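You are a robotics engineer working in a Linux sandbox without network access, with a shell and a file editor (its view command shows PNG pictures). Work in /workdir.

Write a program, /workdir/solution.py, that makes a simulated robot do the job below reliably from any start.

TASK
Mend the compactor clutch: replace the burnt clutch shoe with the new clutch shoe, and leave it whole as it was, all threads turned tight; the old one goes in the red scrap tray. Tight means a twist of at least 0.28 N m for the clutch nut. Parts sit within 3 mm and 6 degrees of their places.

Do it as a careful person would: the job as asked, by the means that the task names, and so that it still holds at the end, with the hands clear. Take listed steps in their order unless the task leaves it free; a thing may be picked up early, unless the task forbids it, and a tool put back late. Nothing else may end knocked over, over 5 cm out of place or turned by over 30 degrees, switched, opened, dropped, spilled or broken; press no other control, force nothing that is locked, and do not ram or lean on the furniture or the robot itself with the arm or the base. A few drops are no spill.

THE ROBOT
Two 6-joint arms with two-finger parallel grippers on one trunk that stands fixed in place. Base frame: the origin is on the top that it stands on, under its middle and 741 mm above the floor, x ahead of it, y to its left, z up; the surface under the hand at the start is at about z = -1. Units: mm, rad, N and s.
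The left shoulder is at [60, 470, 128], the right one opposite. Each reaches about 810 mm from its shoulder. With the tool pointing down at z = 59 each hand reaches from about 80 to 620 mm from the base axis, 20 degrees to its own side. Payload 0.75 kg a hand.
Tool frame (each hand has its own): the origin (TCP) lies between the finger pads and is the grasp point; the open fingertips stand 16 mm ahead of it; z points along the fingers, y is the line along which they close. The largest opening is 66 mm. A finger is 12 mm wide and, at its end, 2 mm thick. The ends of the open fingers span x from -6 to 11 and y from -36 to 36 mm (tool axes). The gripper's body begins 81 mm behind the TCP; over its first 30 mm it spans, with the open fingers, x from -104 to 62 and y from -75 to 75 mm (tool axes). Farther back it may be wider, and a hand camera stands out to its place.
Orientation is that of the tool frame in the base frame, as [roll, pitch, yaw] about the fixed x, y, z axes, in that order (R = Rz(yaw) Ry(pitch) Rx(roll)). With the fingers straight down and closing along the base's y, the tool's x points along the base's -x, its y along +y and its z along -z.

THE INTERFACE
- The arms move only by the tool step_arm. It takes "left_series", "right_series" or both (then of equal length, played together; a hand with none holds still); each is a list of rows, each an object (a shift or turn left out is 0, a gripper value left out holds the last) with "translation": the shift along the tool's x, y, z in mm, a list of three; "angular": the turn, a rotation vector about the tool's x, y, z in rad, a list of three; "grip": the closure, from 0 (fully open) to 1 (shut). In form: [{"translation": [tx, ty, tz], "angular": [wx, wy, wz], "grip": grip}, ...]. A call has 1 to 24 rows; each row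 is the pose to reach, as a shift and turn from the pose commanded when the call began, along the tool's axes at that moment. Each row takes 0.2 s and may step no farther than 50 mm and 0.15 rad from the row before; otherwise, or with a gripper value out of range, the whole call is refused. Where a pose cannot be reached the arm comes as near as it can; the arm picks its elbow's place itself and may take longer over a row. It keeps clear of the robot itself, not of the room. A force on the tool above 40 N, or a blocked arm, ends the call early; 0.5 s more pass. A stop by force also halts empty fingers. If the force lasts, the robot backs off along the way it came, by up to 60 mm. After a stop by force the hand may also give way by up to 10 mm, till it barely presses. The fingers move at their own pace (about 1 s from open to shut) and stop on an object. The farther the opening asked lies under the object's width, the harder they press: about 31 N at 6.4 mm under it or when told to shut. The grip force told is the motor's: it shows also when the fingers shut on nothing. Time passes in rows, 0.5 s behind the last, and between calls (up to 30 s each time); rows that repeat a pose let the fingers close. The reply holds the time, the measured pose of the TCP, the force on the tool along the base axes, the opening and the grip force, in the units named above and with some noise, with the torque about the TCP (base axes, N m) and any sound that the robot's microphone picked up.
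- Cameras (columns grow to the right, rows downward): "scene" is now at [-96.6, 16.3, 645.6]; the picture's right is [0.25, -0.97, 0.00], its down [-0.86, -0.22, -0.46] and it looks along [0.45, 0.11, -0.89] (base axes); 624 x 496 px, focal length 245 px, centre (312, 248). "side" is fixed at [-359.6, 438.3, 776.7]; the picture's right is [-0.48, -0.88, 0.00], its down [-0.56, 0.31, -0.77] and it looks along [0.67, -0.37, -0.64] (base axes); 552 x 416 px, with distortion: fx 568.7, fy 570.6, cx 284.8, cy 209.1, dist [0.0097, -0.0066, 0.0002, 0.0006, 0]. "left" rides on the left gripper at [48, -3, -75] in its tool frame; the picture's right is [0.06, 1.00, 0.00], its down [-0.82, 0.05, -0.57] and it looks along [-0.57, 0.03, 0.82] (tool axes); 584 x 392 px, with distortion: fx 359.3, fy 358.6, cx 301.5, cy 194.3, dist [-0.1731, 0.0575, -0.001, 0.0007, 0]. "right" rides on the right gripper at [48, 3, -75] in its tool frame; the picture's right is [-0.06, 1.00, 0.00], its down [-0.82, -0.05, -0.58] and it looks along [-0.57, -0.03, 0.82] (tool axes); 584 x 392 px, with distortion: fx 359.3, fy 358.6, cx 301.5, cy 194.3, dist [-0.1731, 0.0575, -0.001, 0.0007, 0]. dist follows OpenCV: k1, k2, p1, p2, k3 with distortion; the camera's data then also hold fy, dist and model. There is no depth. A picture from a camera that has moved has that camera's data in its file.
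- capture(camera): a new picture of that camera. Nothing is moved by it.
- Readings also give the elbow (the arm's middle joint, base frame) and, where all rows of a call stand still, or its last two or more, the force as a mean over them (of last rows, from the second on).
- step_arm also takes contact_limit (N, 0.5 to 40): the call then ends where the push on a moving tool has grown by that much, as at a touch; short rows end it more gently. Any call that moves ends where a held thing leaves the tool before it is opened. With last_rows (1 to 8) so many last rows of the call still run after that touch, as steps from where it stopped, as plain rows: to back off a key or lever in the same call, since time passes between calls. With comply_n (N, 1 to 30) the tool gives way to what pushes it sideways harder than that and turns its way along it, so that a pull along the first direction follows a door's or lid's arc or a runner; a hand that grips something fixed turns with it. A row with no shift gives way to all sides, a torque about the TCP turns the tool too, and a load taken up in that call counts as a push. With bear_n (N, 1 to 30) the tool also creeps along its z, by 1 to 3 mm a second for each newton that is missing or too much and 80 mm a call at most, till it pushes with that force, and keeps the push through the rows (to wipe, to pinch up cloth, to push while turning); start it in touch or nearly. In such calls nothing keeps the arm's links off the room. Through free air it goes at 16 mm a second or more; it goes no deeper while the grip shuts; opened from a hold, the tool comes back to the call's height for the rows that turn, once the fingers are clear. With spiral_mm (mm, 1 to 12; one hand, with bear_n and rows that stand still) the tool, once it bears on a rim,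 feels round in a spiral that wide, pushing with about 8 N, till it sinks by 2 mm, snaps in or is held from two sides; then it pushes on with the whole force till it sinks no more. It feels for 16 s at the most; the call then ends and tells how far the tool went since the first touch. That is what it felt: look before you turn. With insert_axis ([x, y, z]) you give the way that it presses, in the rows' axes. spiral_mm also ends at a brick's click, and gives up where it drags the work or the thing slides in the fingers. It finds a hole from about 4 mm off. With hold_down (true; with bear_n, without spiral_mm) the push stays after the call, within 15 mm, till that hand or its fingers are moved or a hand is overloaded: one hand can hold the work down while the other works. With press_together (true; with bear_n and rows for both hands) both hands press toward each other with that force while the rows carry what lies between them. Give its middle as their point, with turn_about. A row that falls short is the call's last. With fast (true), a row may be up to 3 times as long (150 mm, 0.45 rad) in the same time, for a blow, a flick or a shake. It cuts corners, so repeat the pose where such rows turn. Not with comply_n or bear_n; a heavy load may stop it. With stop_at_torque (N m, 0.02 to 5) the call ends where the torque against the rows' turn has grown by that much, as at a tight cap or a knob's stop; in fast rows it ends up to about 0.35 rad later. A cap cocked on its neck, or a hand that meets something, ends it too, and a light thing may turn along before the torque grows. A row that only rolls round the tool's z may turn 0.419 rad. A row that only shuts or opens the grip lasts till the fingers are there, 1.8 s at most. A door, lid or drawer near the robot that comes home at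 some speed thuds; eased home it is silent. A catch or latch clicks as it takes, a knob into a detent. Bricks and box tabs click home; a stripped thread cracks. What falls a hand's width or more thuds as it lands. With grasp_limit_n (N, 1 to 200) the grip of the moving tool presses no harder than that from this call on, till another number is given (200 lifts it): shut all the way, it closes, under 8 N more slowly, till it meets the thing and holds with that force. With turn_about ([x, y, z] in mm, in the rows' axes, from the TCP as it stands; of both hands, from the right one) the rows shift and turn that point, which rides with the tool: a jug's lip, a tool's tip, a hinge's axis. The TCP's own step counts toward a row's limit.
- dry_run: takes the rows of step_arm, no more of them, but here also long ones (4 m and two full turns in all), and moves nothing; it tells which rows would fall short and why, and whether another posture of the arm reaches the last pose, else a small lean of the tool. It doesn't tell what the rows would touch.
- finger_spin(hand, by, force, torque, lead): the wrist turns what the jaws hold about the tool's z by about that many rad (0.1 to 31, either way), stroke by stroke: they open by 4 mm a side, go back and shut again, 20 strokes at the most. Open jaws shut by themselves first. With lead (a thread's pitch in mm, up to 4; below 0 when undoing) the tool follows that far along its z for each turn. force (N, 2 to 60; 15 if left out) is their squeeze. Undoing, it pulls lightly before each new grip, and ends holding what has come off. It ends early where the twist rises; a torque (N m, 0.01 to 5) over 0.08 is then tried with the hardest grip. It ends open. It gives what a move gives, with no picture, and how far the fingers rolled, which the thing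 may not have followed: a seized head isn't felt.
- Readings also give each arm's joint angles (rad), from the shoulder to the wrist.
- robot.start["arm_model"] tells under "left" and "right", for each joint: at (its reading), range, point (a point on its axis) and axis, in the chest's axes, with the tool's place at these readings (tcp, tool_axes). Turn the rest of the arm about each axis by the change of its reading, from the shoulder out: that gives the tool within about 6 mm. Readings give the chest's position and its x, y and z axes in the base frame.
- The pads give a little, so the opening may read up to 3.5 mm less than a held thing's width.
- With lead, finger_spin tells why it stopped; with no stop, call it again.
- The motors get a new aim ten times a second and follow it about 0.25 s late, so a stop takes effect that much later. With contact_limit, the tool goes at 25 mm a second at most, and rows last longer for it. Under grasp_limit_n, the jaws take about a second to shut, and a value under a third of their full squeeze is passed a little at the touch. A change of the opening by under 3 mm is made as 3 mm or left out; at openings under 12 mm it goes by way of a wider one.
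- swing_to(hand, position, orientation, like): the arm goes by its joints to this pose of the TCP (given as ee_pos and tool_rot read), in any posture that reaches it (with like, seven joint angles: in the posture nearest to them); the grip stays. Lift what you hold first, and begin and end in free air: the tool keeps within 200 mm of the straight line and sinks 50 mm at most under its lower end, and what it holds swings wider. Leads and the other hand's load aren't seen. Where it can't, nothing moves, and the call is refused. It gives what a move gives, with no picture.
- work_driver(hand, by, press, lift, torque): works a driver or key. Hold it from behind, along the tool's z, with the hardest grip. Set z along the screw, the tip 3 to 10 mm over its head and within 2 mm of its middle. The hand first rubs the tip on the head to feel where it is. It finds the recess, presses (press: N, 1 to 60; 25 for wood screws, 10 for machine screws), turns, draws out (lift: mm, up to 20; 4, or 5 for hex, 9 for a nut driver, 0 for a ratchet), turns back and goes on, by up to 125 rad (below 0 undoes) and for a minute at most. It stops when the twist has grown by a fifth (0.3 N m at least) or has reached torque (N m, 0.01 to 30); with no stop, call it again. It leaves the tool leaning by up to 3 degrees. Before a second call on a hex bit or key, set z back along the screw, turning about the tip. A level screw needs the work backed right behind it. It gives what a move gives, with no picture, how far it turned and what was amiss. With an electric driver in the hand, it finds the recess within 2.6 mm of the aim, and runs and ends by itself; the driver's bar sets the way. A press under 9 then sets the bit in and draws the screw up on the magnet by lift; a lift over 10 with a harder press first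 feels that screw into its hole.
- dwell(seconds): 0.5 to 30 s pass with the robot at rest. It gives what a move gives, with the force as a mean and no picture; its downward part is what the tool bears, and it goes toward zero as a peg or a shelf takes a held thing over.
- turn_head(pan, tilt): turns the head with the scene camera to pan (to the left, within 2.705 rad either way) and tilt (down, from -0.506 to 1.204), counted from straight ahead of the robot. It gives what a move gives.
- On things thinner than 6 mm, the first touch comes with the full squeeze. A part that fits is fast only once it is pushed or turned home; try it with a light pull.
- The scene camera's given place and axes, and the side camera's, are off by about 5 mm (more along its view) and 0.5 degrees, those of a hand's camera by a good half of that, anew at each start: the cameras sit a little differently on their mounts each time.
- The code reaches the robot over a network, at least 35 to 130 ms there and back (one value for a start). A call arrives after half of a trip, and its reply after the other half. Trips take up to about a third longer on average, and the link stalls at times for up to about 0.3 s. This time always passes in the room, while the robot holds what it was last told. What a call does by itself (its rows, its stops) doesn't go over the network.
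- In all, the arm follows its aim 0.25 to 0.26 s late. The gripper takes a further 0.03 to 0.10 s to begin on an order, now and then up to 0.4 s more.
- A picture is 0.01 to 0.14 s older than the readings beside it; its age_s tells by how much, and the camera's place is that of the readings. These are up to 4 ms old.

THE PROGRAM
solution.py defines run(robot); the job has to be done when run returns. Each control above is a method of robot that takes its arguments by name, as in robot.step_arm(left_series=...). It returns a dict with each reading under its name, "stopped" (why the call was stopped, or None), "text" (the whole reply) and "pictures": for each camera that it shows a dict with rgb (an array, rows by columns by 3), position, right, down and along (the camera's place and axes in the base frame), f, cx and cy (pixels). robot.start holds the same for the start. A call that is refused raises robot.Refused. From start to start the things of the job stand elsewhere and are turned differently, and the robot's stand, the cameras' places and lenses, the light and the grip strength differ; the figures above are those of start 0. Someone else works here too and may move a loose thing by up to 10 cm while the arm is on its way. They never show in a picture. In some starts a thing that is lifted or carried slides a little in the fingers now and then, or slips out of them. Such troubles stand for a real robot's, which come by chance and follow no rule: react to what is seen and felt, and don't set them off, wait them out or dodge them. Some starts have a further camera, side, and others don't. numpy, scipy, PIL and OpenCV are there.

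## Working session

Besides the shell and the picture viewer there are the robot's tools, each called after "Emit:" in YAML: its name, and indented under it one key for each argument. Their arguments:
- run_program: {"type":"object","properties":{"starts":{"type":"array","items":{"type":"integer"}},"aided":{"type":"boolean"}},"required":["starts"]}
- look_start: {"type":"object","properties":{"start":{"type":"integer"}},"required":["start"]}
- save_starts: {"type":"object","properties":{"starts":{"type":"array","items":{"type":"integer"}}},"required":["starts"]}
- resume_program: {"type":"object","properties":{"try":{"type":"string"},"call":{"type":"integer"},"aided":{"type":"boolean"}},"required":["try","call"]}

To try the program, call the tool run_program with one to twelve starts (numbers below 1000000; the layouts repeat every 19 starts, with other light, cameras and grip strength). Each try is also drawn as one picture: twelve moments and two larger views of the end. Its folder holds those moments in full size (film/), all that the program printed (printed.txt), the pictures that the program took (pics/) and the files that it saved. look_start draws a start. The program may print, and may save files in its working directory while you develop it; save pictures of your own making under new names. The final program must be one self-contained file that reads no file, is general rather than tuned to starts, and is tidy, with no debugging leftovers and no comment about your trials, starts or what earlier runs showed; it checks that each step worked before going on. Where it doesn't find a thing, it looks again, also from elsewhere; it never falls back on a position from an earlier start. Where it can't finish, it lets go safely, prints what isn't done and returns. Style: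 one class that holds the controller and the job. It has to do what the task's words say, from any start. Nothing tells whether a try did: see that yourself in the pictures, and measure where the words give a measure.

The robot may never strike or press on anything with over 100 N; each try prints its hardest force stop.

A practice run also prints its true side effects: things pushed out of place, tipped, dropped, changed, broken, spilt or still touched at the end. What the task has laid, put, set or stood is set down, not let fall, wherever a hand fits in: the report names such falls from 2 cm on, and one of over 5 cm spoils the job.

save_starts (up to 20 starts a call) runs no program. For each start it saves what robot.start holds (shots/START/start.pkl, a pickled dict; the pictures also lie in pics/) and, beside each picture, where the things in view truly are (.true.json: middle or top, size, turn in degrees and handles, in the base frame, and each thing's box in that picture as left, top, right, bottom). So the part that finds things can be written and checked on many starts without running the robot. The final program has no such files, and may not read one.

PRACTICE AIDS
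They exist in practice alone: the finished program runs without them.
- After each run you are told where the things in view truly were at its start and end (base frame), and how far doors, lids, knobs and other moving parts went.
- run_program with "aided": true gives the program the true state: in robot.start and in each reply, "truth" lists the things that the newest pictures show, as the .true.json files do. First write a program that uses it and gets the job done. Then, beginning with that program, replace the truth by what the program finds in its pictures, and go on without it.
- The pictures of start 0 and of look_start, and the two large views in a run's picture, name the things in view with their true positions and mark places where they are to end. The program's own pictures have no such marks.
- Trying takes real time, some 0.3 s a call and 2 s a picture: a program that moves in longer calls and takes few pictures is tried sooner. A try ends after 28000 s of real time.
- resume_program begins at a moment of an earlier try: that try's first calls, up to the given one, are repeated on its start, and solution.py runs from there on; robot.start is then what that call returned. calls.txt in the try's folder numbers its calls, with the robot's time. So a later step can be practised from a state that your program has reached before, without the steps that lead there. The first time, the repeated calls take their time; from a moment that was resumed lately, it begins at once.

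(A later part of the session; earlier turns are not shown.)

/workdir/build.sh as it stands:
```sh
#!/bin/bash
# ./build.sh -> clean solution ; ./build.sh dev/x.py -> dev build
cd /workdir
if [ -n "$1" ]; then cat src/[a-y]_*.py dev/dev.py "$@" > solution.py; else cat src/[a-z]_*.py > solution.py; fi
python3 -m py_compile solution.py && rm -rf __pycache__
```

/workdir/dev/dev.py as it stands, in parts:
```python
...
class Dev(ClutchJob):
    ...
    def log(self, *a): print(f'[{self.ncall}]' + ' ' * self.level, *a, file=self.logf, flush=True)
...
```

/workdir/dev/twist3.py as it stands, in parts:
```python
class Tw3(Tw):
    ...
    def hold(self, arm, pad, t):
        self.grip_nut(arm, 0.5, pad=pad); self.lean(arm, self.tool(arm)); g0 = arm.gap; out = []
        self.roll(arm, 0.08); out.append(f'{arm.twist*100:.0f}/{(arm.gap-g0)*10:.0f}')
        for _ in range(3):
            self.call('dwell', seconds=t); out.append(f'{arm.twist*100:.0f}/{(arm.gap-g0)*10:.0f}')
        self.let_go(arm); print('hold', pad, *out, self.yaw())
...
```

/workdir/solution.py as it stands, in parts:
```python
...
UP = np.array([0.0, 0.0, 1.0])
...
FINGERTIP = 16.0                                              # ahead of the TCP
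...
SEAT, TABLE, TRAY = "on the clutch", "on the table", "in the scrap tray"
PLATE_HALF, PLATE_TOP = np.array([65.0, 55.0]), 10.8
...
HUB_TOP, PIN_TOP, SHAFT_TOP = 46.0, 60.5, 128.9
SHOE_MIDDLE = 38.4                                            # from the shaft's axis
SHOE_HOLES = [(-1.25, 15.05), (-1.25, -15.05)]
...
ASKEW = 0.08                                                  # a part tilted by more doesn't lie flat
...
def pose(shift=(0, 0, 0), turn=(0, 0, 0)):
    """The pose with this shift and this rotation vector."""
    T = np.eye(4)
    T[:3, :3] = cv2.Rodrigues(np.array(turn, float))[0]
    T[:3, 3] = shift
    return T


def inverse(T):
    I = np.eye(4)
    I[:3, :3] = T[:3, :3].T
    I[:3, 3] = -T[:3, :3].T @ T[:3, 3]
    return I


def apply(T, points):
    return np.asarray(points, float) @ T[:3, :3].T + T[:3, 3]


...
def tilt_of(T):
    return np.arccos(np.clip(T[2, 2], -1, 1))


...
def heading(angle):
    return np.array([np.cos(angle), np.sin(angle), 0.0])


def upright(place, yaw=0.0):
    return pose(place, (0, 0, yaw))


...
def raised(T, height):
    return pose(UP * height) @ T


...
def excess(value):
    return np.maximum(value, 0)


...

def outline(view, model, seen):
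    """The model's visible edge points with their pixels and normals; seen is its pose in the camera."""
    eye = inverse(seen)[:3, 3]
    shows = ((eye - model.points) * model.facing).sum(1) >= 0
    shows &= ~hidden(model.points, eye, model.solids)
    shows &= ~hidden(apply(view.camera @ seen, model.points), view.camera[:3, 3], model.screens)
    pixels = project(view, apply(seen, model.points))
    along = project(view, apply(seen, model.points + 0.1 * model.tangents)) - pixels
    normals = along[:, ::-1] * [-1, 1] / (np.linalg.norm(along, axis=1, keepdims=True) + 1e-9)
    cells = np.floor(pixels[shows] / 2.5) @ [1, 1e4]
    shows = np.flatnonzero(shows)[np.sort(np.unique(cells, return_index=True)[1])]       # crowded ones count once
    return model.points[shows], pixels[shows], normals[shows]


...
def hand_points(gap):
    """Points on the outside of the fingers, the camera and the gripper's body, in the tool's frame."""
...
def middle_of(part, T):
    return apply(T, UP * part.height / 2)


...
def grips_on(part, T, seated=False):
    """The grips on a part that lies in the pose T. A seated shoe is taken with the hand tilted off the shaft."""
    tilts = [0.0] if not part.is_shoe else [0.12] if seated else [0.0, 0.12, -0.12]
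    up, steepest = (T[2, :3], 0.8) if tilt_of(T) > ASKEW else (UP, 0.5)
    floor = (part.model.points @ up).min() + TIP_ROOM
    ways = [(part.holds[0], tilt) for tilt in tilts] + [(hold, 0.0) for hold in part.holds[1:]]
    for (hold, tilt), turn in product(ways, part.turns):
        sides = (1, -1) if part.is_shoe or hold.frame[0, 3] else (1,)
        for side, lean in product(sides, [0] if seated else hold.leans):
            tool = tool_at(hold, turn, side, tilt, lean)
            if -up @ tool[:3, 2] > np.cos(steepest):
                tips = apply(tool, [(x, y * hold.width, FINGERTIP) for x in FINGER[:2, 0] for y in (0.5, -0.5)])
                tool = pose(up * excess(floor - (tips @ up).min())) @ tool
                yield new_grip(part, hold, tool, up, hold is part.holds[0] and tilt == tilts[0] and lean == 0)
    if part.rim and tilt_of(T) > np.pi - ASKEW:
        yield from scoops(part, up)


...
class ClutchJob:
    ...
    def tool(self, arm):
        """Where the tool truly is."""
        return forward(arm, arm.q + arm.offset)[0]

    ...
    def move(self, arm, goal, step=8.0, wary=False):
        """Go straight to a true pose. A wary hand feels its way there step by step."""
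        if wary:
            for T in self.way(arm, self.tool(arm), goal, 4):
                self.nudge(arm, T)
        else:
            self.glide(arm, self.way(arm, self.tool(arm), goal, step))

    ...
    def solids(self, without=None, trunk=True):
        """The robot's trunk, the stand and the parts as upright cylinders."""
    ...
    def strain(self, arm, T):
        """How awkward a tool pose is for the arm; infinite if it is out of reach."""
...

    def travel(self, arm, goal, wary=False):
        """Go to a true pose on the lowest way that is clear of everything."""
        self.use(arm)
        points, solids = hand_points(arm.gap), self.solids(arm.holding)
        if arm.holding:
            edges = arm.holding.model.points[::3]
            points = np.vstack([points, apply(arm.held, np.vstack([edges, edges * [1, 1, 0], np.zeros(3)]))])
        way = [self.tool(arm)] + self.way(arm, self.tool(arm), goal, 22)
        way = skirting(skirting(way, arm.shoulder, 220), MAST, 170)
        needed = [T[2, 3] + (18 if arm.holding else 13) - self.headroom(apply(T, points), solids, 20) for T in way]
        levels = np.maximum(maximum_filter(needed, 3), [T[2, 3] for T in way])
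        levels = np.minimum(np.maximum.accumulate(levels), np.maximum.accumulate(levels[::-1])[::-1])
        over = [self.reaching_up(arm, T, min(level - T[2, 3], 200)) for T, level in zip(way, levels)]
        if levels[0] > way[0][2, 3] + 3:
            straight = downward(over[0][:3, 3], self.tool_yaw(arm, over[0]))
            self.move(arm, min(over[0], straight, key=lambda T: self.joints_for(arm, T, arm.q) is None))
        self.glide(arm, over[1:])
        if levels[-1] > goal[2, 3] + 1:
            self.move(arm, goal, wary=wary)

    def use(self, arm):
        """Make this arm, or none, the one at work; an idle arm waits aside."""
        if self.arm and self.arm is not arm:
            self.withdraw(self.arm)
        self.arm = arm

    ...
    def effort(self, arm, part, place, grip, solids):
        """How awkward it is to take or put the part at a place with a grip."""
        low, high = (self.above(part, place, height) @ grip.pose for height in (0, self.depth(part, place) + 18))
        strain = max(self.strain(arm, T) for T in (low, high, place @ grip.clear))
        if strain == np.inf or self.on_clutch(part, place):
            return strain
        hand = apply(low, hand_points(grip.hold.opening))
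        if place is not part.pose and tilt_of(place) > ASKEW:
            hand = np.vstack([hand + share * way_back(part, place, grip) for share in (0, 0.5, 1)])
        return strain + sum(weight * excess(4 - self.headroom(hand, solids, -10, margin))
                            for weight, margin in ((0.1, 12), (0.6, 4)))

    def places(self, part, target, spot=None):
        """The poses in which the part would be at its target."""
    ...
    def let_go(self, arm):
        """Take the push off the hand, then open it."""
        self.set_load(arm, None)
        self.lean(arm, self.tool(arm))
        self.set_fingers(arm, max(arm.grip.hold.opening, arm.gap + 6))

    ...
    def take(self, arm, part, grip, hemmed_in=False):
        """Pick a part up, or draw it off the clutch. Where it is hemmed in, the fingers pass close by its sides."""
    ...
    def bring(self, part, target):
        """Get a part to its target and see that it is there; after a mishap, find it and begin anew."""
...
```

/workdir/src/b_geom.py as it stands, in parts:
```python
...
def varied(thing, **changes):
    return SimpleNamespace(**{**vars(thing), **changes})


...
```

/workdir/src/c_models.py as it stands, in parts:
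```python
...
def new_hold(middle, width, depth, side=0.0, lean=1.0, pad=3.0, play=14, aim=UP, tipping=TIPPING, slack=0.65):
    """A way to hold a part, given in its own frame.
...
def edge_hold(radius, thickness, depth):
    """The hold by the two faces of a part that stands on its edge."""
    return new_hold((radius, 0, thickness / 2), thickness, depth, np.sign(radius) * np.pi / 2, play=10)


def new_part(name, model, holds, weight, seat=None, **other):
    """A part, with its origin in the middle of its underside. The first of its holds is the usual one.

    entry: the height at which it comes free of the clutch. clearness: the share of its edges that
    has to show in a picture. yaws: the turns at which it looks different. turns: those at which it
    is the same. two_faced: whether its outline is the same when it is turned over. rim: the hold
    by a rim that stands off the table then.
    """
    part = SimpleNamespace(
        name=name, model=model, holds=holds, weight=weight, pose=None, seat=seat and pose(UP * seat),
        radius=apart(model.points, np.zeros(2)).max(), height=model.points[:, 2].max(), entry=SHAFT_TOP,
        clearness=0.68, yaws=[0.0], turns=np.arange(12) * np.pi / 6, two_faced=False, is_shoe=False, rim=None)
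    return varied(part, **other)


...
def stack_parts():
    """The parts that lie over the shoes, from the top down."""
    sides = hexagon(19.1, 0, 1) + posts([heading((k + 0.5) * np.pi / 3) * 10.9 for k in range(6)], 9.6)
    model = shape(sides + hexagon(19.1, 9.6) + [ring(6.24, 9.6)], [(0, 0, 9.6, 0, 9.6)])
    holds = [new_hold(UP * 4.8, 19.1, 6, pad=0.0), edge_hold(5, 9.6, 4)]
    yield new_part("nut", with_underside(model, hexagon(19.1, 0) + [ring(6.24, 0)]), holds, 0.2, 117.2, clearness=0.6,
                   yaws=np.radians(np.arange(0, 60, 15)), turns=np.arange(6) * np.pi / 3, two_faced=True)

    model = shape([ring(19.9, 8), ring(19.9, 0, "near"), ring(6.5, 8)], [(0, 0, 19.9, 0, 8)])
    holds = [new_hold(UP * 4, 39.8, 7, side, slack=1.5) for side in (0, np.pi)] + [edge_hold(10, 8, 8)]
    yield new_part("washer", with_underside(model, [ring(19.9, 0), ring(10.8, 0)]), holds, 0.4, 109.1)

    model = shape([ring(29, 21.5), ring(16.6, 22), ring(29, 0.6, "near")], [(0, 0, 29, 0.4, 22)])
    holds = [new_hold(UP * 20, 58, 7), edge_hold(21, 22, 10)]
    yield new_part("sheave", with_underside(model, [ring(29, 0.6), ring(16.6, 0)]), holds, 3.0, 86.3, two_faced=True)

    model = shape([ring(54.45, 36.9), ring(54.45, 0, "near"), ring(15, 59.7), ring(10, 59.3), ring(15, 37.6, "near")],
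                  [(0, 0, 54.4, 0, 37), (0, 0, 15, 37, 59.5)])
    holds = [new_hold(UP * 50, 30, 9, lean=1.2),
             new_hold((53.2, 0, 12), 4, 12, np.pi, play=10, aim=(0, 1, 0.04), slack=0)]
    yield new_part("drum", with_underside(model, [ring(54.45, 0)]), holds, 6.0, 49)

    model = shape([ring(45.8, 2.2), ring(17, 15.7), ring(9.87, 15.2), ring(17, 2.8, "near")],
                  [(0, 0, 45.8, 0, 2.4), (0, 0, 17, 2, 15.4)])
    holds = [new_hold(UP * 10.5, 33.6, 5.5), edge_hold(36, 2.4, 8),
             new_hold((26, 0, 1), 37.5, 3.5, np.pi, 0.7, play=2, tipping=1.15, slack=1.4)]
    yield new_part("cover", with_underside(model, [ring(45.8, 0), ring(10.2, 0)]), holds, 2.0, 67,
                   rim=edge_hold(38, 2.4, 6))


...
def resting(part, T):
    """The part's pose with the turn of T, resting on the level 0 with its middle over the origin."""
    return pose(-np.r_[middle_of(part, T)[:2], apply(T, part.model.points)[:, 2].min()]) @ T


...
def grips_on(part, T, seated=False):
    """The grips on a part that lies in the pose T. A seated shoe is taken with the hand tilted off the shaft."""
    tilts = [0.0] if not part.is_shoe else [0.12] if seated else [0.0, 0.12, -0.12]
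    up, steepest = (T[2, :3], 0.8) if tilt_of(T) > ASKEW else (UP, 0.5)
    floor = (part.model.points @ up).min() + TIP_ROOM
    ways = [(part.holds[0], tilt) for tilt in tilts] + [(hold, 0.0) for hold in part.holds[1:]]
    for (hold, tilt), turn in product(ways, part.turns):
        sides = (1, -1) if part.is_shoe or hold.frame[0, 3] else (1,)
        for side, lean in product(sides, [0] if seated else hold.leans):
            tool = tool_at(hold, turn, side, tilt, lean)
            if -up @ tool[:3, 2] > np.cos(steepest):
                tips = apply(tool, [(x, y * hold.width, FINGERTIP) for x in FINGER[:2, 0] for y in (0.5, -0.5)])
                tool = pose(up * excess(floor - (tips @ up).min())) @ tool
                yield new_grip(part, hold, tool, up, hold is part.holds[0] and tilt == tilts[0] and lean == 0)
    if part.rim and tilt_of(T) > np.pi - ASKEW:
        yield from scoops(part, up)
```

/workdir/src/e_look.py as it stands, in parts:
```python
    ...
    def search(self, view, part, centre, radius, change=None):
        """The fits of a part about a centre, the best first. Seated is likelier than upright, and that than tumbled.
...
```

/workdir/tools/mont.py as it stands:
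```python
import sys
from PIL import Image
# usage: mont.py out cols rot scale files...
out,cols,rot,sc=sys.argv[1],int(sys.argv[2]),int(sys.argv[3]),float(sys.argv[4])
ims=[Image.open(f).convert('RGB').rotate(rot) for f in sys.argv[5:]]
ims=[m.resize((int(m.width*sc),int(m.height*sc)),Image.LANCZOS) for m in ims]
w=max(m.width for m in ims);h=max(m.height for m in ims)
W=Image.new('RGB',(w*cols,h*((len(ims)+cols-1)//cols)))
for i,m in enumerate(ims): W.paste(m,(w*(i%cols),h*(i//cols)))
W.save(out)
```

View /workdir/view/a.png

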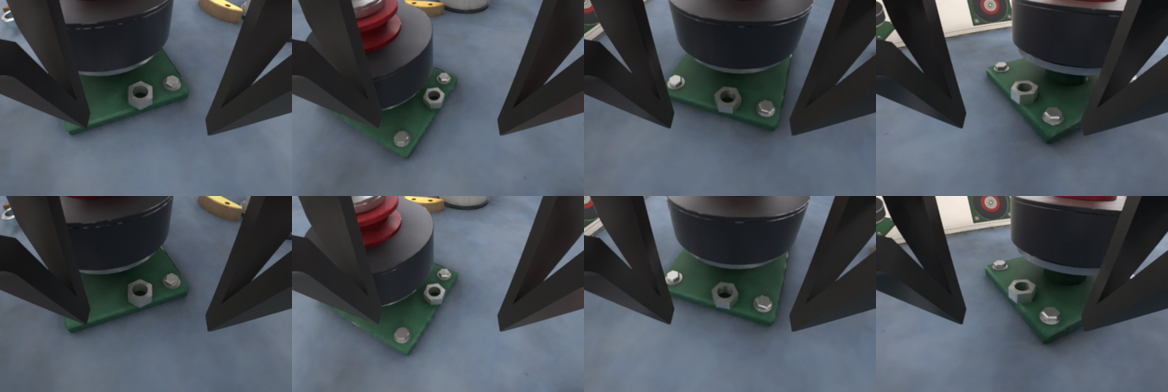

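```bash
cd /workdir && python3 - <<'E'
import glob
def S(a,b):
    fs=[f for f in glob.glob('src/*.py') if a in open(f).read()]; assert len(fs)==1,(a,fs)
    s=open(fs[0]).read(); assert s.count(a)==1; open(fs[0],'w').write(s.replace(a,b))
S('''SHOE_MIDDLE = 38.4 ''','''EAVES = 85.0                                                  # nearer the shaft, a low hand is under the clutch
SHOE_MIDDLE = 38.4 ''')
S('''def outline(view, model, seen):''','''def intrusion(points, solids):
    """How deep the points reach into the cylinders."""
    x, y, radius, bottom, top = np.reshape(solids, (-1, 5)).T[..., None]
    inside = radius - np.hypot(points[:, 0] - x, points[:, 1] - y)
    return np.min([inside, top - points[:, 2], points[:, 2] - bottom], axis=0).max()


def outline(view, model, seen):''')
S('''    def travel(self, arm, goal, wary=False):
        """Go to a true pose on the lowest way that is clear of everything."""
        self.use(arm)
''','''    def in_the_open(self, T):
        """The tool's pose itself, or where it comes out sideways if it is under the clutch."""
        if self.clutch is not None:
            x, y, z = apply(T, UP * FINGERTIP) - self.clutch[:3, 3]
            if z < HUB_TOP and np.hypot(x, y) < EAVES:
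                return pose((heading(np.arctan2(y, x)) + 0.3 * UP) * (EAVES - np.hypot(x, y))) @ T
        return T

    def travel(self, arm, goal, wary=False):
        """Go to a true pose, clear of everything."""
        self.use(arm)
        start = self.tool(arm)
        first, last = self.in_the_open(start), self.in_the_open(goal)
        if first is not start:
            self.move(arm, first, 4)
        self.cross(arm, last, wary)
        if last is not goal:
            self.move(arm, goal, wary=True)

    def cross(self, arm, goal, wary):
        """Go to a true pose on the lowest way that leads over everything."""
''')
S('''        hand = apply(low, hand_points(grip.hold.opening))
''','''        points, outside = hand_points(grip.hold.opening), self.in_the_open(low)
        if outside is not low:
            bulk = np.vstack([points, points * [1, 0.55, 1]])
            strain += sum(excess(intrusion(apply(T, bulk), solids) + 5) for T in (low, place @ grip.clear))
            strain += self.strain(arm, raised(outside, 60))
        hand = apply(outside, points)
''')
S('''if tilt_of(T) > ASKEW else (UP, 0.5)''','''if tilt_of(T) > ASKEW else (UP, 0.7)''')
E
cat > dev/eaves.py <<'E'
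class Eaves(Dev):
    """Puts parts under the drum's rim on purpose and has them fetched."""
    def hide(self, part):
        try:
            part.pose = self.find(part); solids = self.solids(part)
            G = [g for g in grips_on(part, part.pose) if g.hold is part.holds[0] and 0.4 < np.arccos(-g.pose[2, 2]) < 0.7]
            r = self.rng.uniform(44, 58); a = self.rng.uniform(0, 6.28); opts = []
            spot = upright(self.clutch[:3, 3] + r * heading(a) + UP * (PLATE_TOP + 9))
            for arm, g in product(self.arms, G):
                e = self.effort(arm, part, part.pose, g, solids)
                if e < 8: opts += [(e + self.effort(arm, part, p, g, solids), arm, g, p) for p in self.places(part, TABLE, spot)]
            e, arm, g, p = min(opts, key=lambda o: o[0], default=(np.inf, 0, 0, 0))
            self.log('HIDE', part.name, 'r %.0f az %.0f effort %.1f' % (r, np.degrees(a), e))
            if e > 25: return
            self.take(arm, part, g); self.travel(arm, p @ inverse(arm.held)); self.let_go(arm)
        except Trouble as e: self.log('TROUBLE hide', e)
    def find(self, part):
        n = self.ncall; T = super().find(part); m = middle_of(part, T) - self.clutch[:3, 3]
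        self.log('FOUND', part.name, 'calls', self.ncall - n, m.round(), 'r%.0f' % np.hypot(*m[:2]), 't%.0f' % np.degrees(tilt_of(T)))
        return T
    def steps(self):
        self.rng = np.random.default_rng(int(time.time() * 1000) % 2 ** 31)
        for name, f in super().steps():
            yield name, f
            for part, n in zip(self.stack, (5, 3)):
                for k in range(n * (name == 'take off the ' + part.name)):
                    yield 'u', lambda part=part: (self.hide(part), self.bring(part, TABLE))
            if name == 'take off the washer': return
def run(robot):
    t=time.time(); j=Eaves(robot); j.run(); j.log('END real %.0f cpu %.0f'%(time.time()-t,time.process_time()))
E
awk 'length>120' src/*.py; ./build.sh dev/eaves.py
```

```text
(no output)
```

Emit:
run_program:
  starts: [18,15,7,3]
  aided: true

```text
start 18: the program ran to its end; ended at 1190 s after 690 calls; force stops 0; side effects: none; picture: runs/057_start18/film.png
truly, at the start (base frame, mm): clutch shoe middle [94.0, -22.0, 5.0], turned 29.0 degrees; clutch drum middle [252.0, 72.0, 74.0], turned -78.0 degrees; belt sheave middle [252.0, 72.0, 92.0], turned -78.0 degrees; cup washer middle [252.0, 72.0, 108.0], turned -78.0 degrees; clutch nut middle [252.0, 72.0, 120.0], turned -136.0 degrees; red scrap tray top [268.0, 382.0, -1.0], turned -74.0 degrees; scrap tray middle [268.0, 382.0, 12.0], turned -74.0 degrees; leaflet middle [529.0, 213.0, 127.0], turned -81.0 degrees
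truly, at the end (base frame, mm): clutch shoe middle [94.0, -22.0, 5.0], turned 29.0 degrees; clutch drum middle [252.0, 71.0, 74.0], turned -72.0 degrees; belt sheave middle [252.0, 71.0, 92.0], turned -72.0 degrees; cup washer middle [101.0, 179.0, -1.0], turned 150.0 degrees; clutch nut middle [110.0, 113.0, 0.0], turned 92.0 degrees; burnt clutch shoe middle [214.0, 64.0, 51.0], turned -168.0 degrees; red scrap tray top [268.0, 382.0, -1.0], turned -74.0 degrees; scrap tray middle [268.0, 382.0, 12.0], turned -74.0 degrees; leaflet middle [529.0, 213.0, 127.0], turned -81.0 degrees; spanner middle [401.0, -127.0, 14.0], turned -78.0 degrees

start 15: the program ran to its end; ended at 1308 s after 741 calls; force stops 0; side effects: none; picture: runs/057_start15/film.png
truly, at the start (base frame, mm): clutch shoe middle [342.0, 54.0, 9.0], turned 109.0 degrees; clutch drum middle [337.0, -71.0, 78.0], turned -76.0 degrees; belt sheave middle [337.0, -71.0, 96.0], turned -76.0 degrees; cup washer middle [337.0, -71.0, 112.0], turned -76.0 degrees; clutch nut middle [337.0, -71.0, 124.0], turned -112.0 degrees; red scrap tray top [342.0, 240.0, 3.0], turned -72.0 degrees; scrap tray middle [342.0, 240.0, 17.0], turned -72.0 degrees; spanner middle [494.0, -263.0, 18.0], turned -76.0 degrees; leaflet middle [630.0, -18.0, 132.0], turned -68.0 degrees
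truly, at the end (base frame, mm): clutch shoe middle [342.0, 54.0, 9.0], turned 109.0 degrees; clutch drum middle [337.0, -71.0, 78.0], turned -68.0 degrees; belt sheave middle [337.0, -71.0, 96.0], turned -68.0 degrees; cup washer middle [216.0, -161.0, 3.0], turned 97.0 degrees; clutch nut middle [271.0, -202.0, 4.0], turned 29.0 degrees; red scrap tray top [342.0, 240.0, 3.0], turned -72.0 degrees; scrap tray middle [342.0, 240.0, 17.0], turned -72.0 degrees; spanner middle [494.0, -263.0, 18.0], turned -76.0 degrees

start 7: the program ran to its end; ended at 1800 s after 1046 calls; force stops 0; side effects: none; picture: runs/057_start7/film.png
truly, at the start (base frame, mm): clutch shoe middle [167.0, -228.0, 3.0], turned -109.0 degrees; clutch drum middle [251.0, -79.0, 72.0], turned -102.0 degrees; belt sheave middle [251.0, -79.0, 90.0], turned -102.0 degrees; cup washer middle [251.0, -79.0, 106.0], turned -102.0 degrees; clutch nut middle [251.0, -79.0, 118.0], turned 163.0 degrees; red scrap tray top [389.0, 199.0, -3.0], turned -98.0 degrees; leaflet middle [526.0, -191.0, 126.0], turned -102.0 degrees; spanner middle [309.0, -320.0, 12.0], turned -101.0 degrees; scrap tray middle [389.0, 199.0, 11.0], turned -98.0 degrees
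truly, at the end (base frame, mm): clutch shoe middle [167.0, -228.0, 3.0], turned -109.0 degrees; clutch drum middle [251.0, -79.0, 72.0], turned -150.0 degrees; belt sheave middle [251.0, -79.0, 90.0], turned -150.0 degrees; cup washer middle [251.0, -79.0, 106.0], turned -148.0 degrees; clutch nut middle [319.0, -96.0, 3.0], turned -71.0 degrees; red scrap tray top [389.0, 199.0, -3.0], turned -98.0 degrees; spanner middle [309.0, -320.0, 12.0], turned -101.0 degrees; leaflet middle [526.0, -191.0, 126.0], turned -102.0 degrees; scrap tray middle [389.0, 199.0, 11.0], turned -98.0 degrees
Stopped, as the nut is not on the table: the fingers did not close on the nut. Not done: u; u; take off the washer; u; u; u.

start 3: the program ran to its end; ended at 1775 s after 1044 calls; force stops 0; side effects: none; picture: runs/057_start3/film.png
truly, at the start (base frame, mm): clutch shoe middle [236.0, -73.0, 9.0], turned 154.0 degrees; clutch drum middle [336.0, -111.0, 78.0], turned -93.0 degrees; belt sheave middle [336.0, -111.0, 96.0], turned -93.0 degrees; cup washer middle [336.0, -111.0, 112.0], turned -93.0 degrees; clutch nut middle [336.0, -111.0, 123.0], turned 32.0 degrees; red scrap tray top [432.0, 184.0, 3.0], turned -89.0 degrees; scrap tray middle [432.0, 184.0, 17.0], turned -89.0 degrees; spanner middle [429.0, -342.0, 18.0], turned -93.0 degrees; leaflet middle [623.0, -250.0, 132.0], turned -96.0 degrees
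truly, at the end (base frame, mm): clutch shoe middle [236.0, -73.0, 9.0], turned 154.0 degrees; clutch drum middle [336.0, -111.0, 78.0], turned 155.0 degrees; belt sheave middle [336.0, -111.0, 96.0], turned 152.0 degrees; cup washer middle [336.0, -111.0, 112.0], turned 155.0 degrees; clutch nut middle [406.0, -101.0, 9.0], turned -89.0 degrees; red scrap tray top [432.0, 184.0, 3.0], turned -89.0 degrees; spanner middle [429.0, -342.0, 18.0], turned -93.0 degrees; scrap tray middle [432.0, 184.0, 17.0], turned -89.0 degrees; leaflet middle [623.0, -250.0, 132.0], turned -96.0 degrees
Stopped, as the nut is not on the table: the fingers did not close on the nut. Not done: u; u; take off the washer; u; u; u.
```

```bash
cd /workdir && cat > tools/ev.py <<'E'
import sys,re,glob
for run in sys.argv[1:]:
    out=''
    for l in open(f'/workdir/runs/{run}/log.txt'):
        if m:=re.search(r'HIDE (.*)',l): out+='\n'+l.split(']')[0]+'] '+m[1]+': '
        elif not out: continue
        elif m:=re.search(r'FOUND.*\[.* (\S+)\.\] (r\d+) (t\d+)',l):
            if int(m[2][1:])<100: out+=f'{m[2]}z{m[1]}{m[3] if int(m[3][1:])>4 else ""} '
        elif m:=re.search(r'plan.*\((\w)\w+ grip.* (\S+) *\] rest',l): out+=f'{m[1]}{m[2]} '
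        elif 'TROUBLE' in l: out+=('B' if 'in the way' in l else 'C' if 'not close' in l else 'S' if 'slipped' in l else 'N' if 'no longer' in l else 'R' if 'reach' in l else '?')+'! '
        elif m:=re.search(r'!! force',l): out+='F '
    print(run,out)
E
python3 tools/ev.py 057_start{18,15,7,3}; grep -E "grasp|TROUBLE|plan|settle" runs/057_start3/log.txt | tail -13 | sed -E 's/ +/ /g; s/plan nut on the table .*-> /plan /; s/ on the table <.*//' | cut -c1-160; F=($(ls runs/057_start3/v/* | tail -4)); G=($(ls runs/057_start7/v/* | tail -4)); python3 tools/mont.py view/a.png 4 0 0.34 ${F[@]} ${G[@]}
```

```text
057_start18 
[113] nut r 49 az 279 effort 51.1: 
[118] nut r 47 az 101 effort 17.1: r49z18 l0.79 
[198] nut r 55 az 94 effort 4.6: r57z17 l0.9 
[273] nut r 57 az 229 effort 8.8: r59z17 l0.79 
[351] nut r 48 az 139 effort 16.1: r52z16 l0.79 B! r52z17 l0.79 r0z113 l1. 
[497] washer r 57 az 193 effort 14.2: r63z13t28 l1. F 
[587] washer r 46 az 316 effort 53.4: 
[592] washer r 50 az 106 effort 16.8: r54z19 l0.9 N! r51z16 l0.79 
057_start15 
[101] nut r 50 az 262 effort 12.8: r51z17 r0.79 
[178] nut r 53 az 299 effort 6.8: r54z17 r0.79 
[260] nut r 45 az 146 effort 16.6: r52z17 r0.79 
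[346] nut r 54 az 121 effort 16.8: r58z17 r0.79 
[448] nut r 57 az 264 effort 3.9: r59z17 r0.79 r1z113 r1. 
[559] washer r 44 az 343 effort 27.4: 
[564] washer r 49 az 174 effort 13.4: r77z9t17 r1. 
[662] washer r 52 az 185 effort 10.6: r53z16 r0.79 
057_start7 
[112] nut r 48 az 130 effort 18.0: r53z16 r0.79 
[196] nut r 51 az 32 effort 27.3: 
[201] nut r 48 az 237 effort 25.5: 
[205] nut r 58 az 348 effort 5.8: r67z9t89 r0. C! r67z9t89 r0. B! r67z10t89 r0. B! r67z11t92 r0. C! r67z9t90 r0. F B! r67z10t89 r0. F B! r67z11t91 r0. B! r68z10t89 r0. F B! r68z10t89 r0. B! r67z11t91 r0. F B! r67z9t90 r0. F B! r68z10t89 r0. F B! r67z11t91 r0. F B! r67z9t89 r0. B! r68z10t89 r0. F B! r68z10t93 l0. C! r70z9t89 
057_start3 
[106] nut r 51 az 98 effort 29.3: 
[111] nut r 53 az 283 effort 11.5: r54z17 r0.79 F 
[189] nut r 50 az 199 effort 13.8: r54z17 r0.79 
[268] nut r 53 az 353 effort 16.2: r70z11t89 r0. C! r70z11t90 r0. B! r71z12t90 r0. B! r71z11t90 r0. C! r71z11t90 r0. B! r71z11t90 r0. C! r71z11t90 r0. B! r70z11t90 r0. B! r70z11t90 r0. F B! r70z11t90 r0. C! r71z11t90 r0. F B! r71z11t90 r0. B! r71z11t90 r0. B! r71z11t90 r0. C! r71z11t90 r0. B! r71z11t90 r0. C! r72z11t90 
[832] TROUBLE in travel something is in the way of the right hand | r [89.5 -3. 56.5] t11.8 F[11.3 3.7 11.4] Tz-0.05 gap26.1/0.1
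[844] plan (right grip(w9.6 back[ 0.3 -0.95 0. ] rest34 c4.1)
[867] TROUBLE in travel something is in the way of the right hand | r [ 88.8 -14. 55. ] t14.3 F[11.9 2.3 12.2] Tz-0.08 gap26.1/0.0
[879] plan (right grip(w9.6 back[ 0.08 -1. 0. ] rest34 c5.1)
[911] settle x7 miss 13.95 -> None | r [ 82.3 -15.5 51.1] t26.5 F[ 9. -1.3 9.7] Tz0.03 gap12.5/0.1
[926] settle x7 miss 19.66 -> None | r [ 85.7 -14.9 32.7] t25.7 F[ 9.1 -3.3 7.7] Tz0.13 gap12.5/0.0
[927] TROUBLE in grasp the fingers did not close on the nut | r [ 79. -12.8 26.9] t25.1 F[ 6. -3.3 3.7] Tz0.11 gap0.0/25.6
[942] plan (right grip(w9.6 back[ 0.3 -0.95 0. ] rest34 c4.1)
[965] TROUBLE in travel something is in the way of the right hand | r [ 88.9 -13.3 54.8] t14.2 F[12.1 1.5 12.2] Tz-0.12 gap26.1/0.0
[977] plan (right grip(w9.6 back[0.93 0.38 0. ] rest34 c6.1)
[1008] settle x7 miss 7.06 -> None | r [ 76. -24.6 37.9] t38.6 F[ 9.6 -4.1 4.6] Tz0.21 gap12.2/0.0
[1021] settle x7 miss 12.99 -> None | r [ 80.7 -17.9 24.3] t38.3 F[ 8.8 -4. 4.8] Tz0.14 gap12.2/0.1
[1022] TROUBLE in grasp the fingers did not close on the nut | r [ 74.7 -15. 23.5] t38.3 F[ 7.4 -5.5 2.9] Tz0.41 gap0.0/24.7
```

View /workdir/view/a.png

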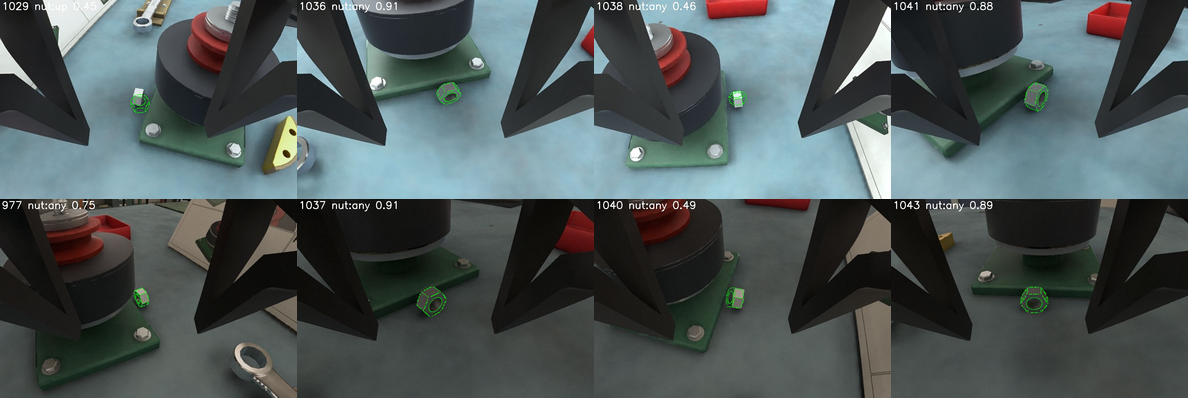

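```bash
cd /workdir && cp -r src old/src_v057 && python3 - <<'E'
import glob
def S(a,b):
    fs=[f for f in glob.glob('src/*.py') if a in open(f).read()]; assert len(fs)==1,(a,fs)
    s=open(fs[0]).read(); assert s.count(a)==1; open(fs[0],'w').write(s.replace(a,b))
S('''def new_part(name,''','''def edge_holds(radius, thickness, depth, width):
    """The edge hold, and one across the part's width for where there is no room at its faces."""
    across = new_hold(UP * thickness / 2, width, 6, np.pi / 2, tipping=0.6, slack=1.2)
    return [edge_hold(radius, thickness, depth), varied(across, frame=across.frame @ upright((0, 0, 0), np.pi / 2))]


def new_part(name,''')
S('''pad=0.0), edge_hold(5, 9.6, 4)]''','''pad=0.0)] + edge_holds(5, 9.6, 4, 20.5)''')
S('''[edge_hold(10, 8, 8)]''','''edge_holds(10, 8, 8, 39.8)''')
S('''58, 7), edge_hold(21, 22, 10)]''','''58, 7)] + edge_holds(21, 22, 10, 58)''')
S('''        sides = (1, -1) if part.is_shoe or hold.frame[0, 3] else (1,)
''','''        sides = (1,) if np.allclose(hold.frame[:2, 2:], 0) and not part.is_shoe else (1, -1)
''')
s=open('dev/eaves.py').read()
s=s.replace("0.4 < np.arccos","0.6 < np.arccos").replace("uniform(44, 58)","uniform(74, 92) + part.height / 2 - 5")
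s=s.replace("            for arm, g in product(self.arms, G):","""            P = [pose(self.clutch[:3, 3] + r * heading(a) + UP) @ resting(part, upright((0, 0, 0), a) @ pose(turn=(0, s * 1.45, 0)) @ upright((0, 0, 0), t)) for s in (1, -1) for t in np.arange(12) * np.pi / 6]
            for arm, g in product(self.arms, G):""")
s=s.replace("for p in self.places(part, TABLE, spot)]","for p in P if (p @ g.pose)[2, 2] < -0.68]").replace("(5, 3)","(4, 3, 3)").replace("e > 25","e > 32")
open('dev/eaves2.py','w').write(s)
E
awk 'length>120' src/*.py; ./build.sh dev/eaves2.py
```

```text
(no output)
```

Emit:
run_program:
  starts: [7,3,16]
  aided: true

```text
start 7: the program ran to its end; ended at 533 s after 280 calls; force stops 0; side effects: none; picture: runs/058_start7/film.png
truly, at the start (base frame, mm): clutch shoe middle [167.0, -228.0, 3.0], turned -109.0 degrees; clutch drum middle [251.0, -79.0, 72.0], turned -102.0 degrees; belt sheave middle [251.0, -79.0, 90.0], turned -102.0 degrees; cup washer middle [251.0, -79.0, 106.0], turned -102.0 degrees; clutch nut middle [251.0, -79.0, 118.0], turned 163.0 degrees; red scrap tray top [389.0, 199.0, -3.0], turned -98.0 degrees; leaflet middle [526.0, -191.0, 126.0], turned -102.0 degrees; spanner middle [309.0, -320.0, 12.0], turned -101.0 degrees; scrap tray middle [389.0, 199.0, 11.0], turned -98.0 degrees
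truly, at the end (base frame, mm): clutch shoe middle [167.0, -228.0, 3.0], turned -109.0 degrees; clutch drum middle [251.0, -79.0, 72.0], turned -102.0 degrees; belt sheave middle [251.0, -79.0, 90.0], turned -102.0 degrees; cup washer middle [96.0, -138.0, -3.0], turned -97.0 degrees; clutch nut middle [103.0, -42.0, -2.0], turned -128.0 degrees; red scrap tray top [389.0, 199.0, -3.0], turned -98.0 degrees; spanner middle [309.0, -320.0, 12.0], turned -101.0 degrees; leaflet middle [526.0, -191.0, 126.0], turned -102.0 degrees; scrap tray middle [389.0, 199.0, 11.0], turned -98.0 degrees

start 3: the program ran to its end; ended at 604 s after 334 calls; force stops 0; side effects: none; picture: runs/058_start3/film.png
truly, at the start (base frame, mm): clutch shoe middle [236.0, -73.0, 9.0], turned 154.0 degrees; clutch drum middle [336.0, -111.0, 78.0], turned -93.0 degrees; belt sheave middle [336.0, -111.0, 96.0], turned -93.0 degrees; cup washer middle [336.0, -111.0, 112.0], turned -93.0 degrees; clutch nut middle [336.0, -111.0, 123.0], turned 32.0 degrees; red scrap tray top [432.0, 184.0, 3.0], turned -89.0 degrees; scrap tray middle [432.0, 184.0, 17.0], turned -89.0 degrees; spanner middle [429.0, -342.0, 18.0], turned -93.0 degrees; leaflet middle [623.0, -250.0, 132.0], turned -96.0 degrees
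truly, at the end (base frame, mm): clutch shoe middle [236.0, -73.0, 9.0], turned 154.0 degrees; clutch drum middle [336.0, -111.0, 78.0], turned -93.0 degrees; belt sheave middle [336.0, -111.0, 96.0], turned -93.0 degrees; cup washer middle [212.0, -196.0, 3.0], turned -89.0 degrees; clutch nut middle [289.0, -253.0, 4.0], turned -150.0 degrees; red scrap tray top [432.0, 184.0, 3.0], turned -89.0 degrees; spanner middle [429.0, -342.0, 18.0], turned -93.0 degrees; scrap tray middle [432.0, 184.0, 17.0], turned -89.0 degrees; leaflet middle [623.0, -250.0, 132.0], turned -96.0 degrees

start 16: the program ran to its end; ended at 452 s after 248 calls; force stops 0; side effects: none; picture: runs/058_start16/film.png
truly, at the start (base frame, mm): clutch shoe middle [282.0, -289.0, 8.0], turned 174.0 degrees; clutch drum middle [309.0, 18.0, 77.0], turned -77.0 degrees; belt sheave middle [309.0, 18.0, 95.0], turned -77.0 degrees; cup washer middle [309.0, 18.0, 111.0], turned -77.0 degrees; clutch nut middle [309.0, 18.0, 122.0], turned 73.0 degrees; red scrap tray top [321.0, 328.0, 2.0], turned -73.0 degrees; spanner middle [461.0, -179.0, 17.0], turned -77.0 degrees; scrap tray middle [321.0, 328.0, 15.0], turned -73.0 degrees; leaflet middle [617.0, -7.0, 130.0], turned -86.0 degrees
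truly, at the end (base frame, mm): clutch shoe middle [282.0, -289.0, 8.0], turned 174.0 degrees; clutch drum middle [309.0, 18.0, 77.0], turned -77.0 degrees; belt sheave middle [309.0, 18.0, 95.0], turned -77.0 degrees; cup washer middle [335.0, 166.0, 2.0], turned 103.0 degrees; clutch nut middle [265.0, 160.0, 3.0], turned -90.0 degrees; red scrap tray top [321.0, 328.0, 2.0], turned -73.0 degrees; scrap tray middle [321.0, 328.0, 15.0], turned -73.0 degrees; spanner middle [461.0, -179.0, 17.0], turned -77.0 degrees
```

```bash
cd /workdir && sed -i "s/ grip.\* (\\\\S+) \*\\\\\] rest',l): out+=f'{m\[1\]}{m\[2\]} '/ grip\\\\((\\\\S+).* rest(\\\\d+)',l): out+=f'{m[1]}{m[2]}>{m[3]} '/" tools/ev.py; python3 tools/ev.py 058_start{7,3,16}
```

```text
058_start7 
[113] nut r 87 az 132 effort 36.7: 
[118] nut r 76 az 227 effort 105.1: 
[122] nut r 88 az 255 effort 61.5: 
[127] nut r 79 az 273 effort 25.9: S! S! r0z113 rw39.8>0 
[190] washer r 81 az 184 effort 94.8: 
[195] washer r 80 az 1 effort 88.6: 
[199] washer r 76 az 197 effort 1.6: r79z20t90 rw39.8>30 F 
058_start3 
[105] nut r 91 az 219 effort 62.1: 
[110] nut r 77 az 318 effort 38.6: 
[115] nut r 90 az 355 effort 62.4: 
[120] nut r 77 az 223 effort 105.3: r1z113 rw39.8>0 
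[158] washer r 89 az 74 effort inf: 
[162] washer r 86 az 289 effort 30.1: r89z19t90 rw39.8>43 S! r89z21t91 rw39.8>43 
[268] washer r 76 az 140 effort 12.0: S! S! r77z11t23 rw39.8>0 
058_start16 
[122] nut r 87 az 27 effort 58.0: 
[127] nut r 88 az 341 effort 61.9: 
[131] nut r 83 az 299 effort inf: 
[136] nut r 74 az 13 effort 105.3: r0z113 lw39.8>0 
[168] washer r 78 az 11 effort 94.4: 
[173] washer r 80 az 30 effort 57.7: 
[177] washer r 82 az 45 effort 24.5: r84z21t91 lw39.8>30 
```

```bash
cd /workdir && python3 - <<'E'
s=open('dev/eaves2.py').read()
s=s.replace("e + self.effort(arm, part, p, g, solids)","e + self.effort(arm, varied(part, pose=p), p, varied(g, clear=g.pose), solids)").replace("(4, 3, 3)","(7, 1, 3)").replace("e > 32","e > 22").replace("take off the washer': return","take off the sheave': return")
s=s.replace("self.let_go(arm)\n","self.let_go(arm); self.move(arm, self.tool(arm) @ pose(UP * -(part.radius + 12)))\n")
open('dev/eaves2.py','w').write(s)
E
./build.sh dev/eaves2.py
```

```text
(no output)
```

Emit:
run_program:
  starts: [7,3,16]
  aided: true

```text
start 7: the program ran to its end; ended at 672 s after 344 calls; force stops 0; side effects: none; picture: runs/059_start7/film.png
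truly, at the start (base frame, mm): clutch shoe middle [167.0, -228.0, 3.0], turned -109.0 degrees; clutch drum middle [251.0, -79.0, 72.0], turned -102.0 degrees; belt sheave middle [251.0, -79.0, 90.0], turned -102.0 degrees; cup washer middle [251.0, -79.0, 106.0], turned -102.0 degrees; clutch nut middle [251.0, -79.0, 118.0], turned 163.0 degrees; red scrap tray top [389.0, 199.0, -3.0], turned -98.0 degrees; leaflet middle [526.0, -191.0, 126.0], turned -102.0 degrees; spanner middle [309.0, -320.0, 12.0], turned -101.0 degrees; scrap tray middle [389.0, 199.0, 11.0], turned -98.0 degrees
truly, at the end (base frame, mm): clutch shoe middle [167.0, -228.0, 3.0], turned -109.0 degrees; clutch drum middle [251.0, -78.0, 72.0], turned -96.0 degrees; belt sheave middle [-1.0, -216.0, 4.0], turned 131.0 degrees; cup washer middle [118.0, -147.0, -3.0], turned -85.0 degrees; clutch nut middle [136.0, -79.0, -2.0], turned 30.0 degrees; burnt clutch shoe middle [213.0, -71.0, 49.0], turned 168.0 degrees; red scrap tray top [389.0, 199.0, -3.0], turned -98.0 degrees; spanner middle [309.0, -320.0, 12.0], turned -101.0 degrees; scrap tray middle [389.0, 199.0, 11.0], turned -98.0 degrees; leaflet middle [526.0, -191.0, 126.0], turned -102.0 degrees

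start 3: the program ran to its end; ended at 1574 s after 781 calls; force stops 0; side effects: none; picture: runs/059_start3/film.png
truly, at the start (base frame, mm): clutch shoe middle [236.0, -73.0, 9.0], turned 154.0 degrees; clutch drum middle [336.0, -111.0, 78.0], turned -93.0 degrees; belt sheave middle [336.0, -111.0, 96.0], turned -93.0 degrees; cup washer middle [336.0, -111.0, 112.0], turned -93.0 degrees; clutch nut middle [336.0, -111.0, 123.0], turned 32.0 degrees; red scrap tray top [432.0, 184.0, 3.0], turned -89.0 degrees; scrap tray middle [432.0, 184.0, 17.0], turned -89.0 degrees; spanner middle [429.0, -342.0, 18.0], turned -93.0 degrees; leaflet middle [623.0, -250.0, 132.0], turned -96.0 degrees
truly, at the end (base frame, mm): clutch shoe middle [234.0, -76.0, 9.0], turned 154.0 degrees; clutch drum middle [336.0, -112.0, 78.0], turned -93.0 degrees; belt sheave middle [169.0, -156.0, 10.0], turned -36.0 degrees; cup washer middle [267.0, -244.0, 3.0], turned -98.0 degrees; clutch nut middle [320.0, 125.0, 4.0], turned -92.0 degrees; red scrap tray top [432.0, 184.0, 3.0], turned -89.0 degrees; spanner middle [429.0, -342.0, 18.0], turned -93.0 degrees; scrap tray middle [432.0, 184.0, 17.0], turned -89.0 degrees; leaflet middle [623.0, -250.0, 132.0], turned -96.0 degrees

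start 16: the program ran to its end; ended at 780 s after 416 calls; force stops 0; side effects: none; picture: runs/059_start16/film.png
truly, at the start (base frame, mm): clutch shoe middle [282.0, -289.0, 8.0], turned 174.0 degrees; clutch drum middle [309.0, 18.0, 77.0], turned -77.0 degrees; belt sheave middle [309.0, 18.0, 95.0], turned -77.0 degrees; cup washer middle [309.0, 18.0, 111.0], turned -77.0 degrees; clutch nut middle [309.0, 18.0, 122.0], turned 73.0 degrees; red scrap tray top [321.0, 328.0, 2.0], turned -73.0 degrees; spanner middle [461.0, -179.0, 17.0], turned -77.0 degrees; scrap tray middle [321.0, 328.0, 15.0], turned -73.0 degrees; leaflet middle [617.0, -7.0, 130.0], turned -86.0 degrees
truly, at the end (base frame, mm): clutch shoe middle [282.0, -289.0, 8.0], turned 174.0 degrees; clutch shoe middle [321.0, 54.0, 54.0], turned 73.0 degrees; clutch drum middle [309.0, 18.0, 77.0], turned -77.0 degrees; belt sheave middle [143.0, 167.0, 9.0], turned 141.0 degrees; cup washer middle [174.0, 83.0, 2.0], turned 0.0 degrees; clutch nut middle [226.0, 144.0, 3.0], turned -90.0 degrees; burnt clutch shoe middle [272.0, 9.0, 54.0], turned -167.0 degrees; red scrap tray top [321.0, 328.0, 2.0], turned -73.0 degrees; scrap tray middle [321.0, 328.0, 15.0], turned -73.0 degrees; spanner middle [461.0, -179.0, 17.0], turned -77.0 degrees
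```

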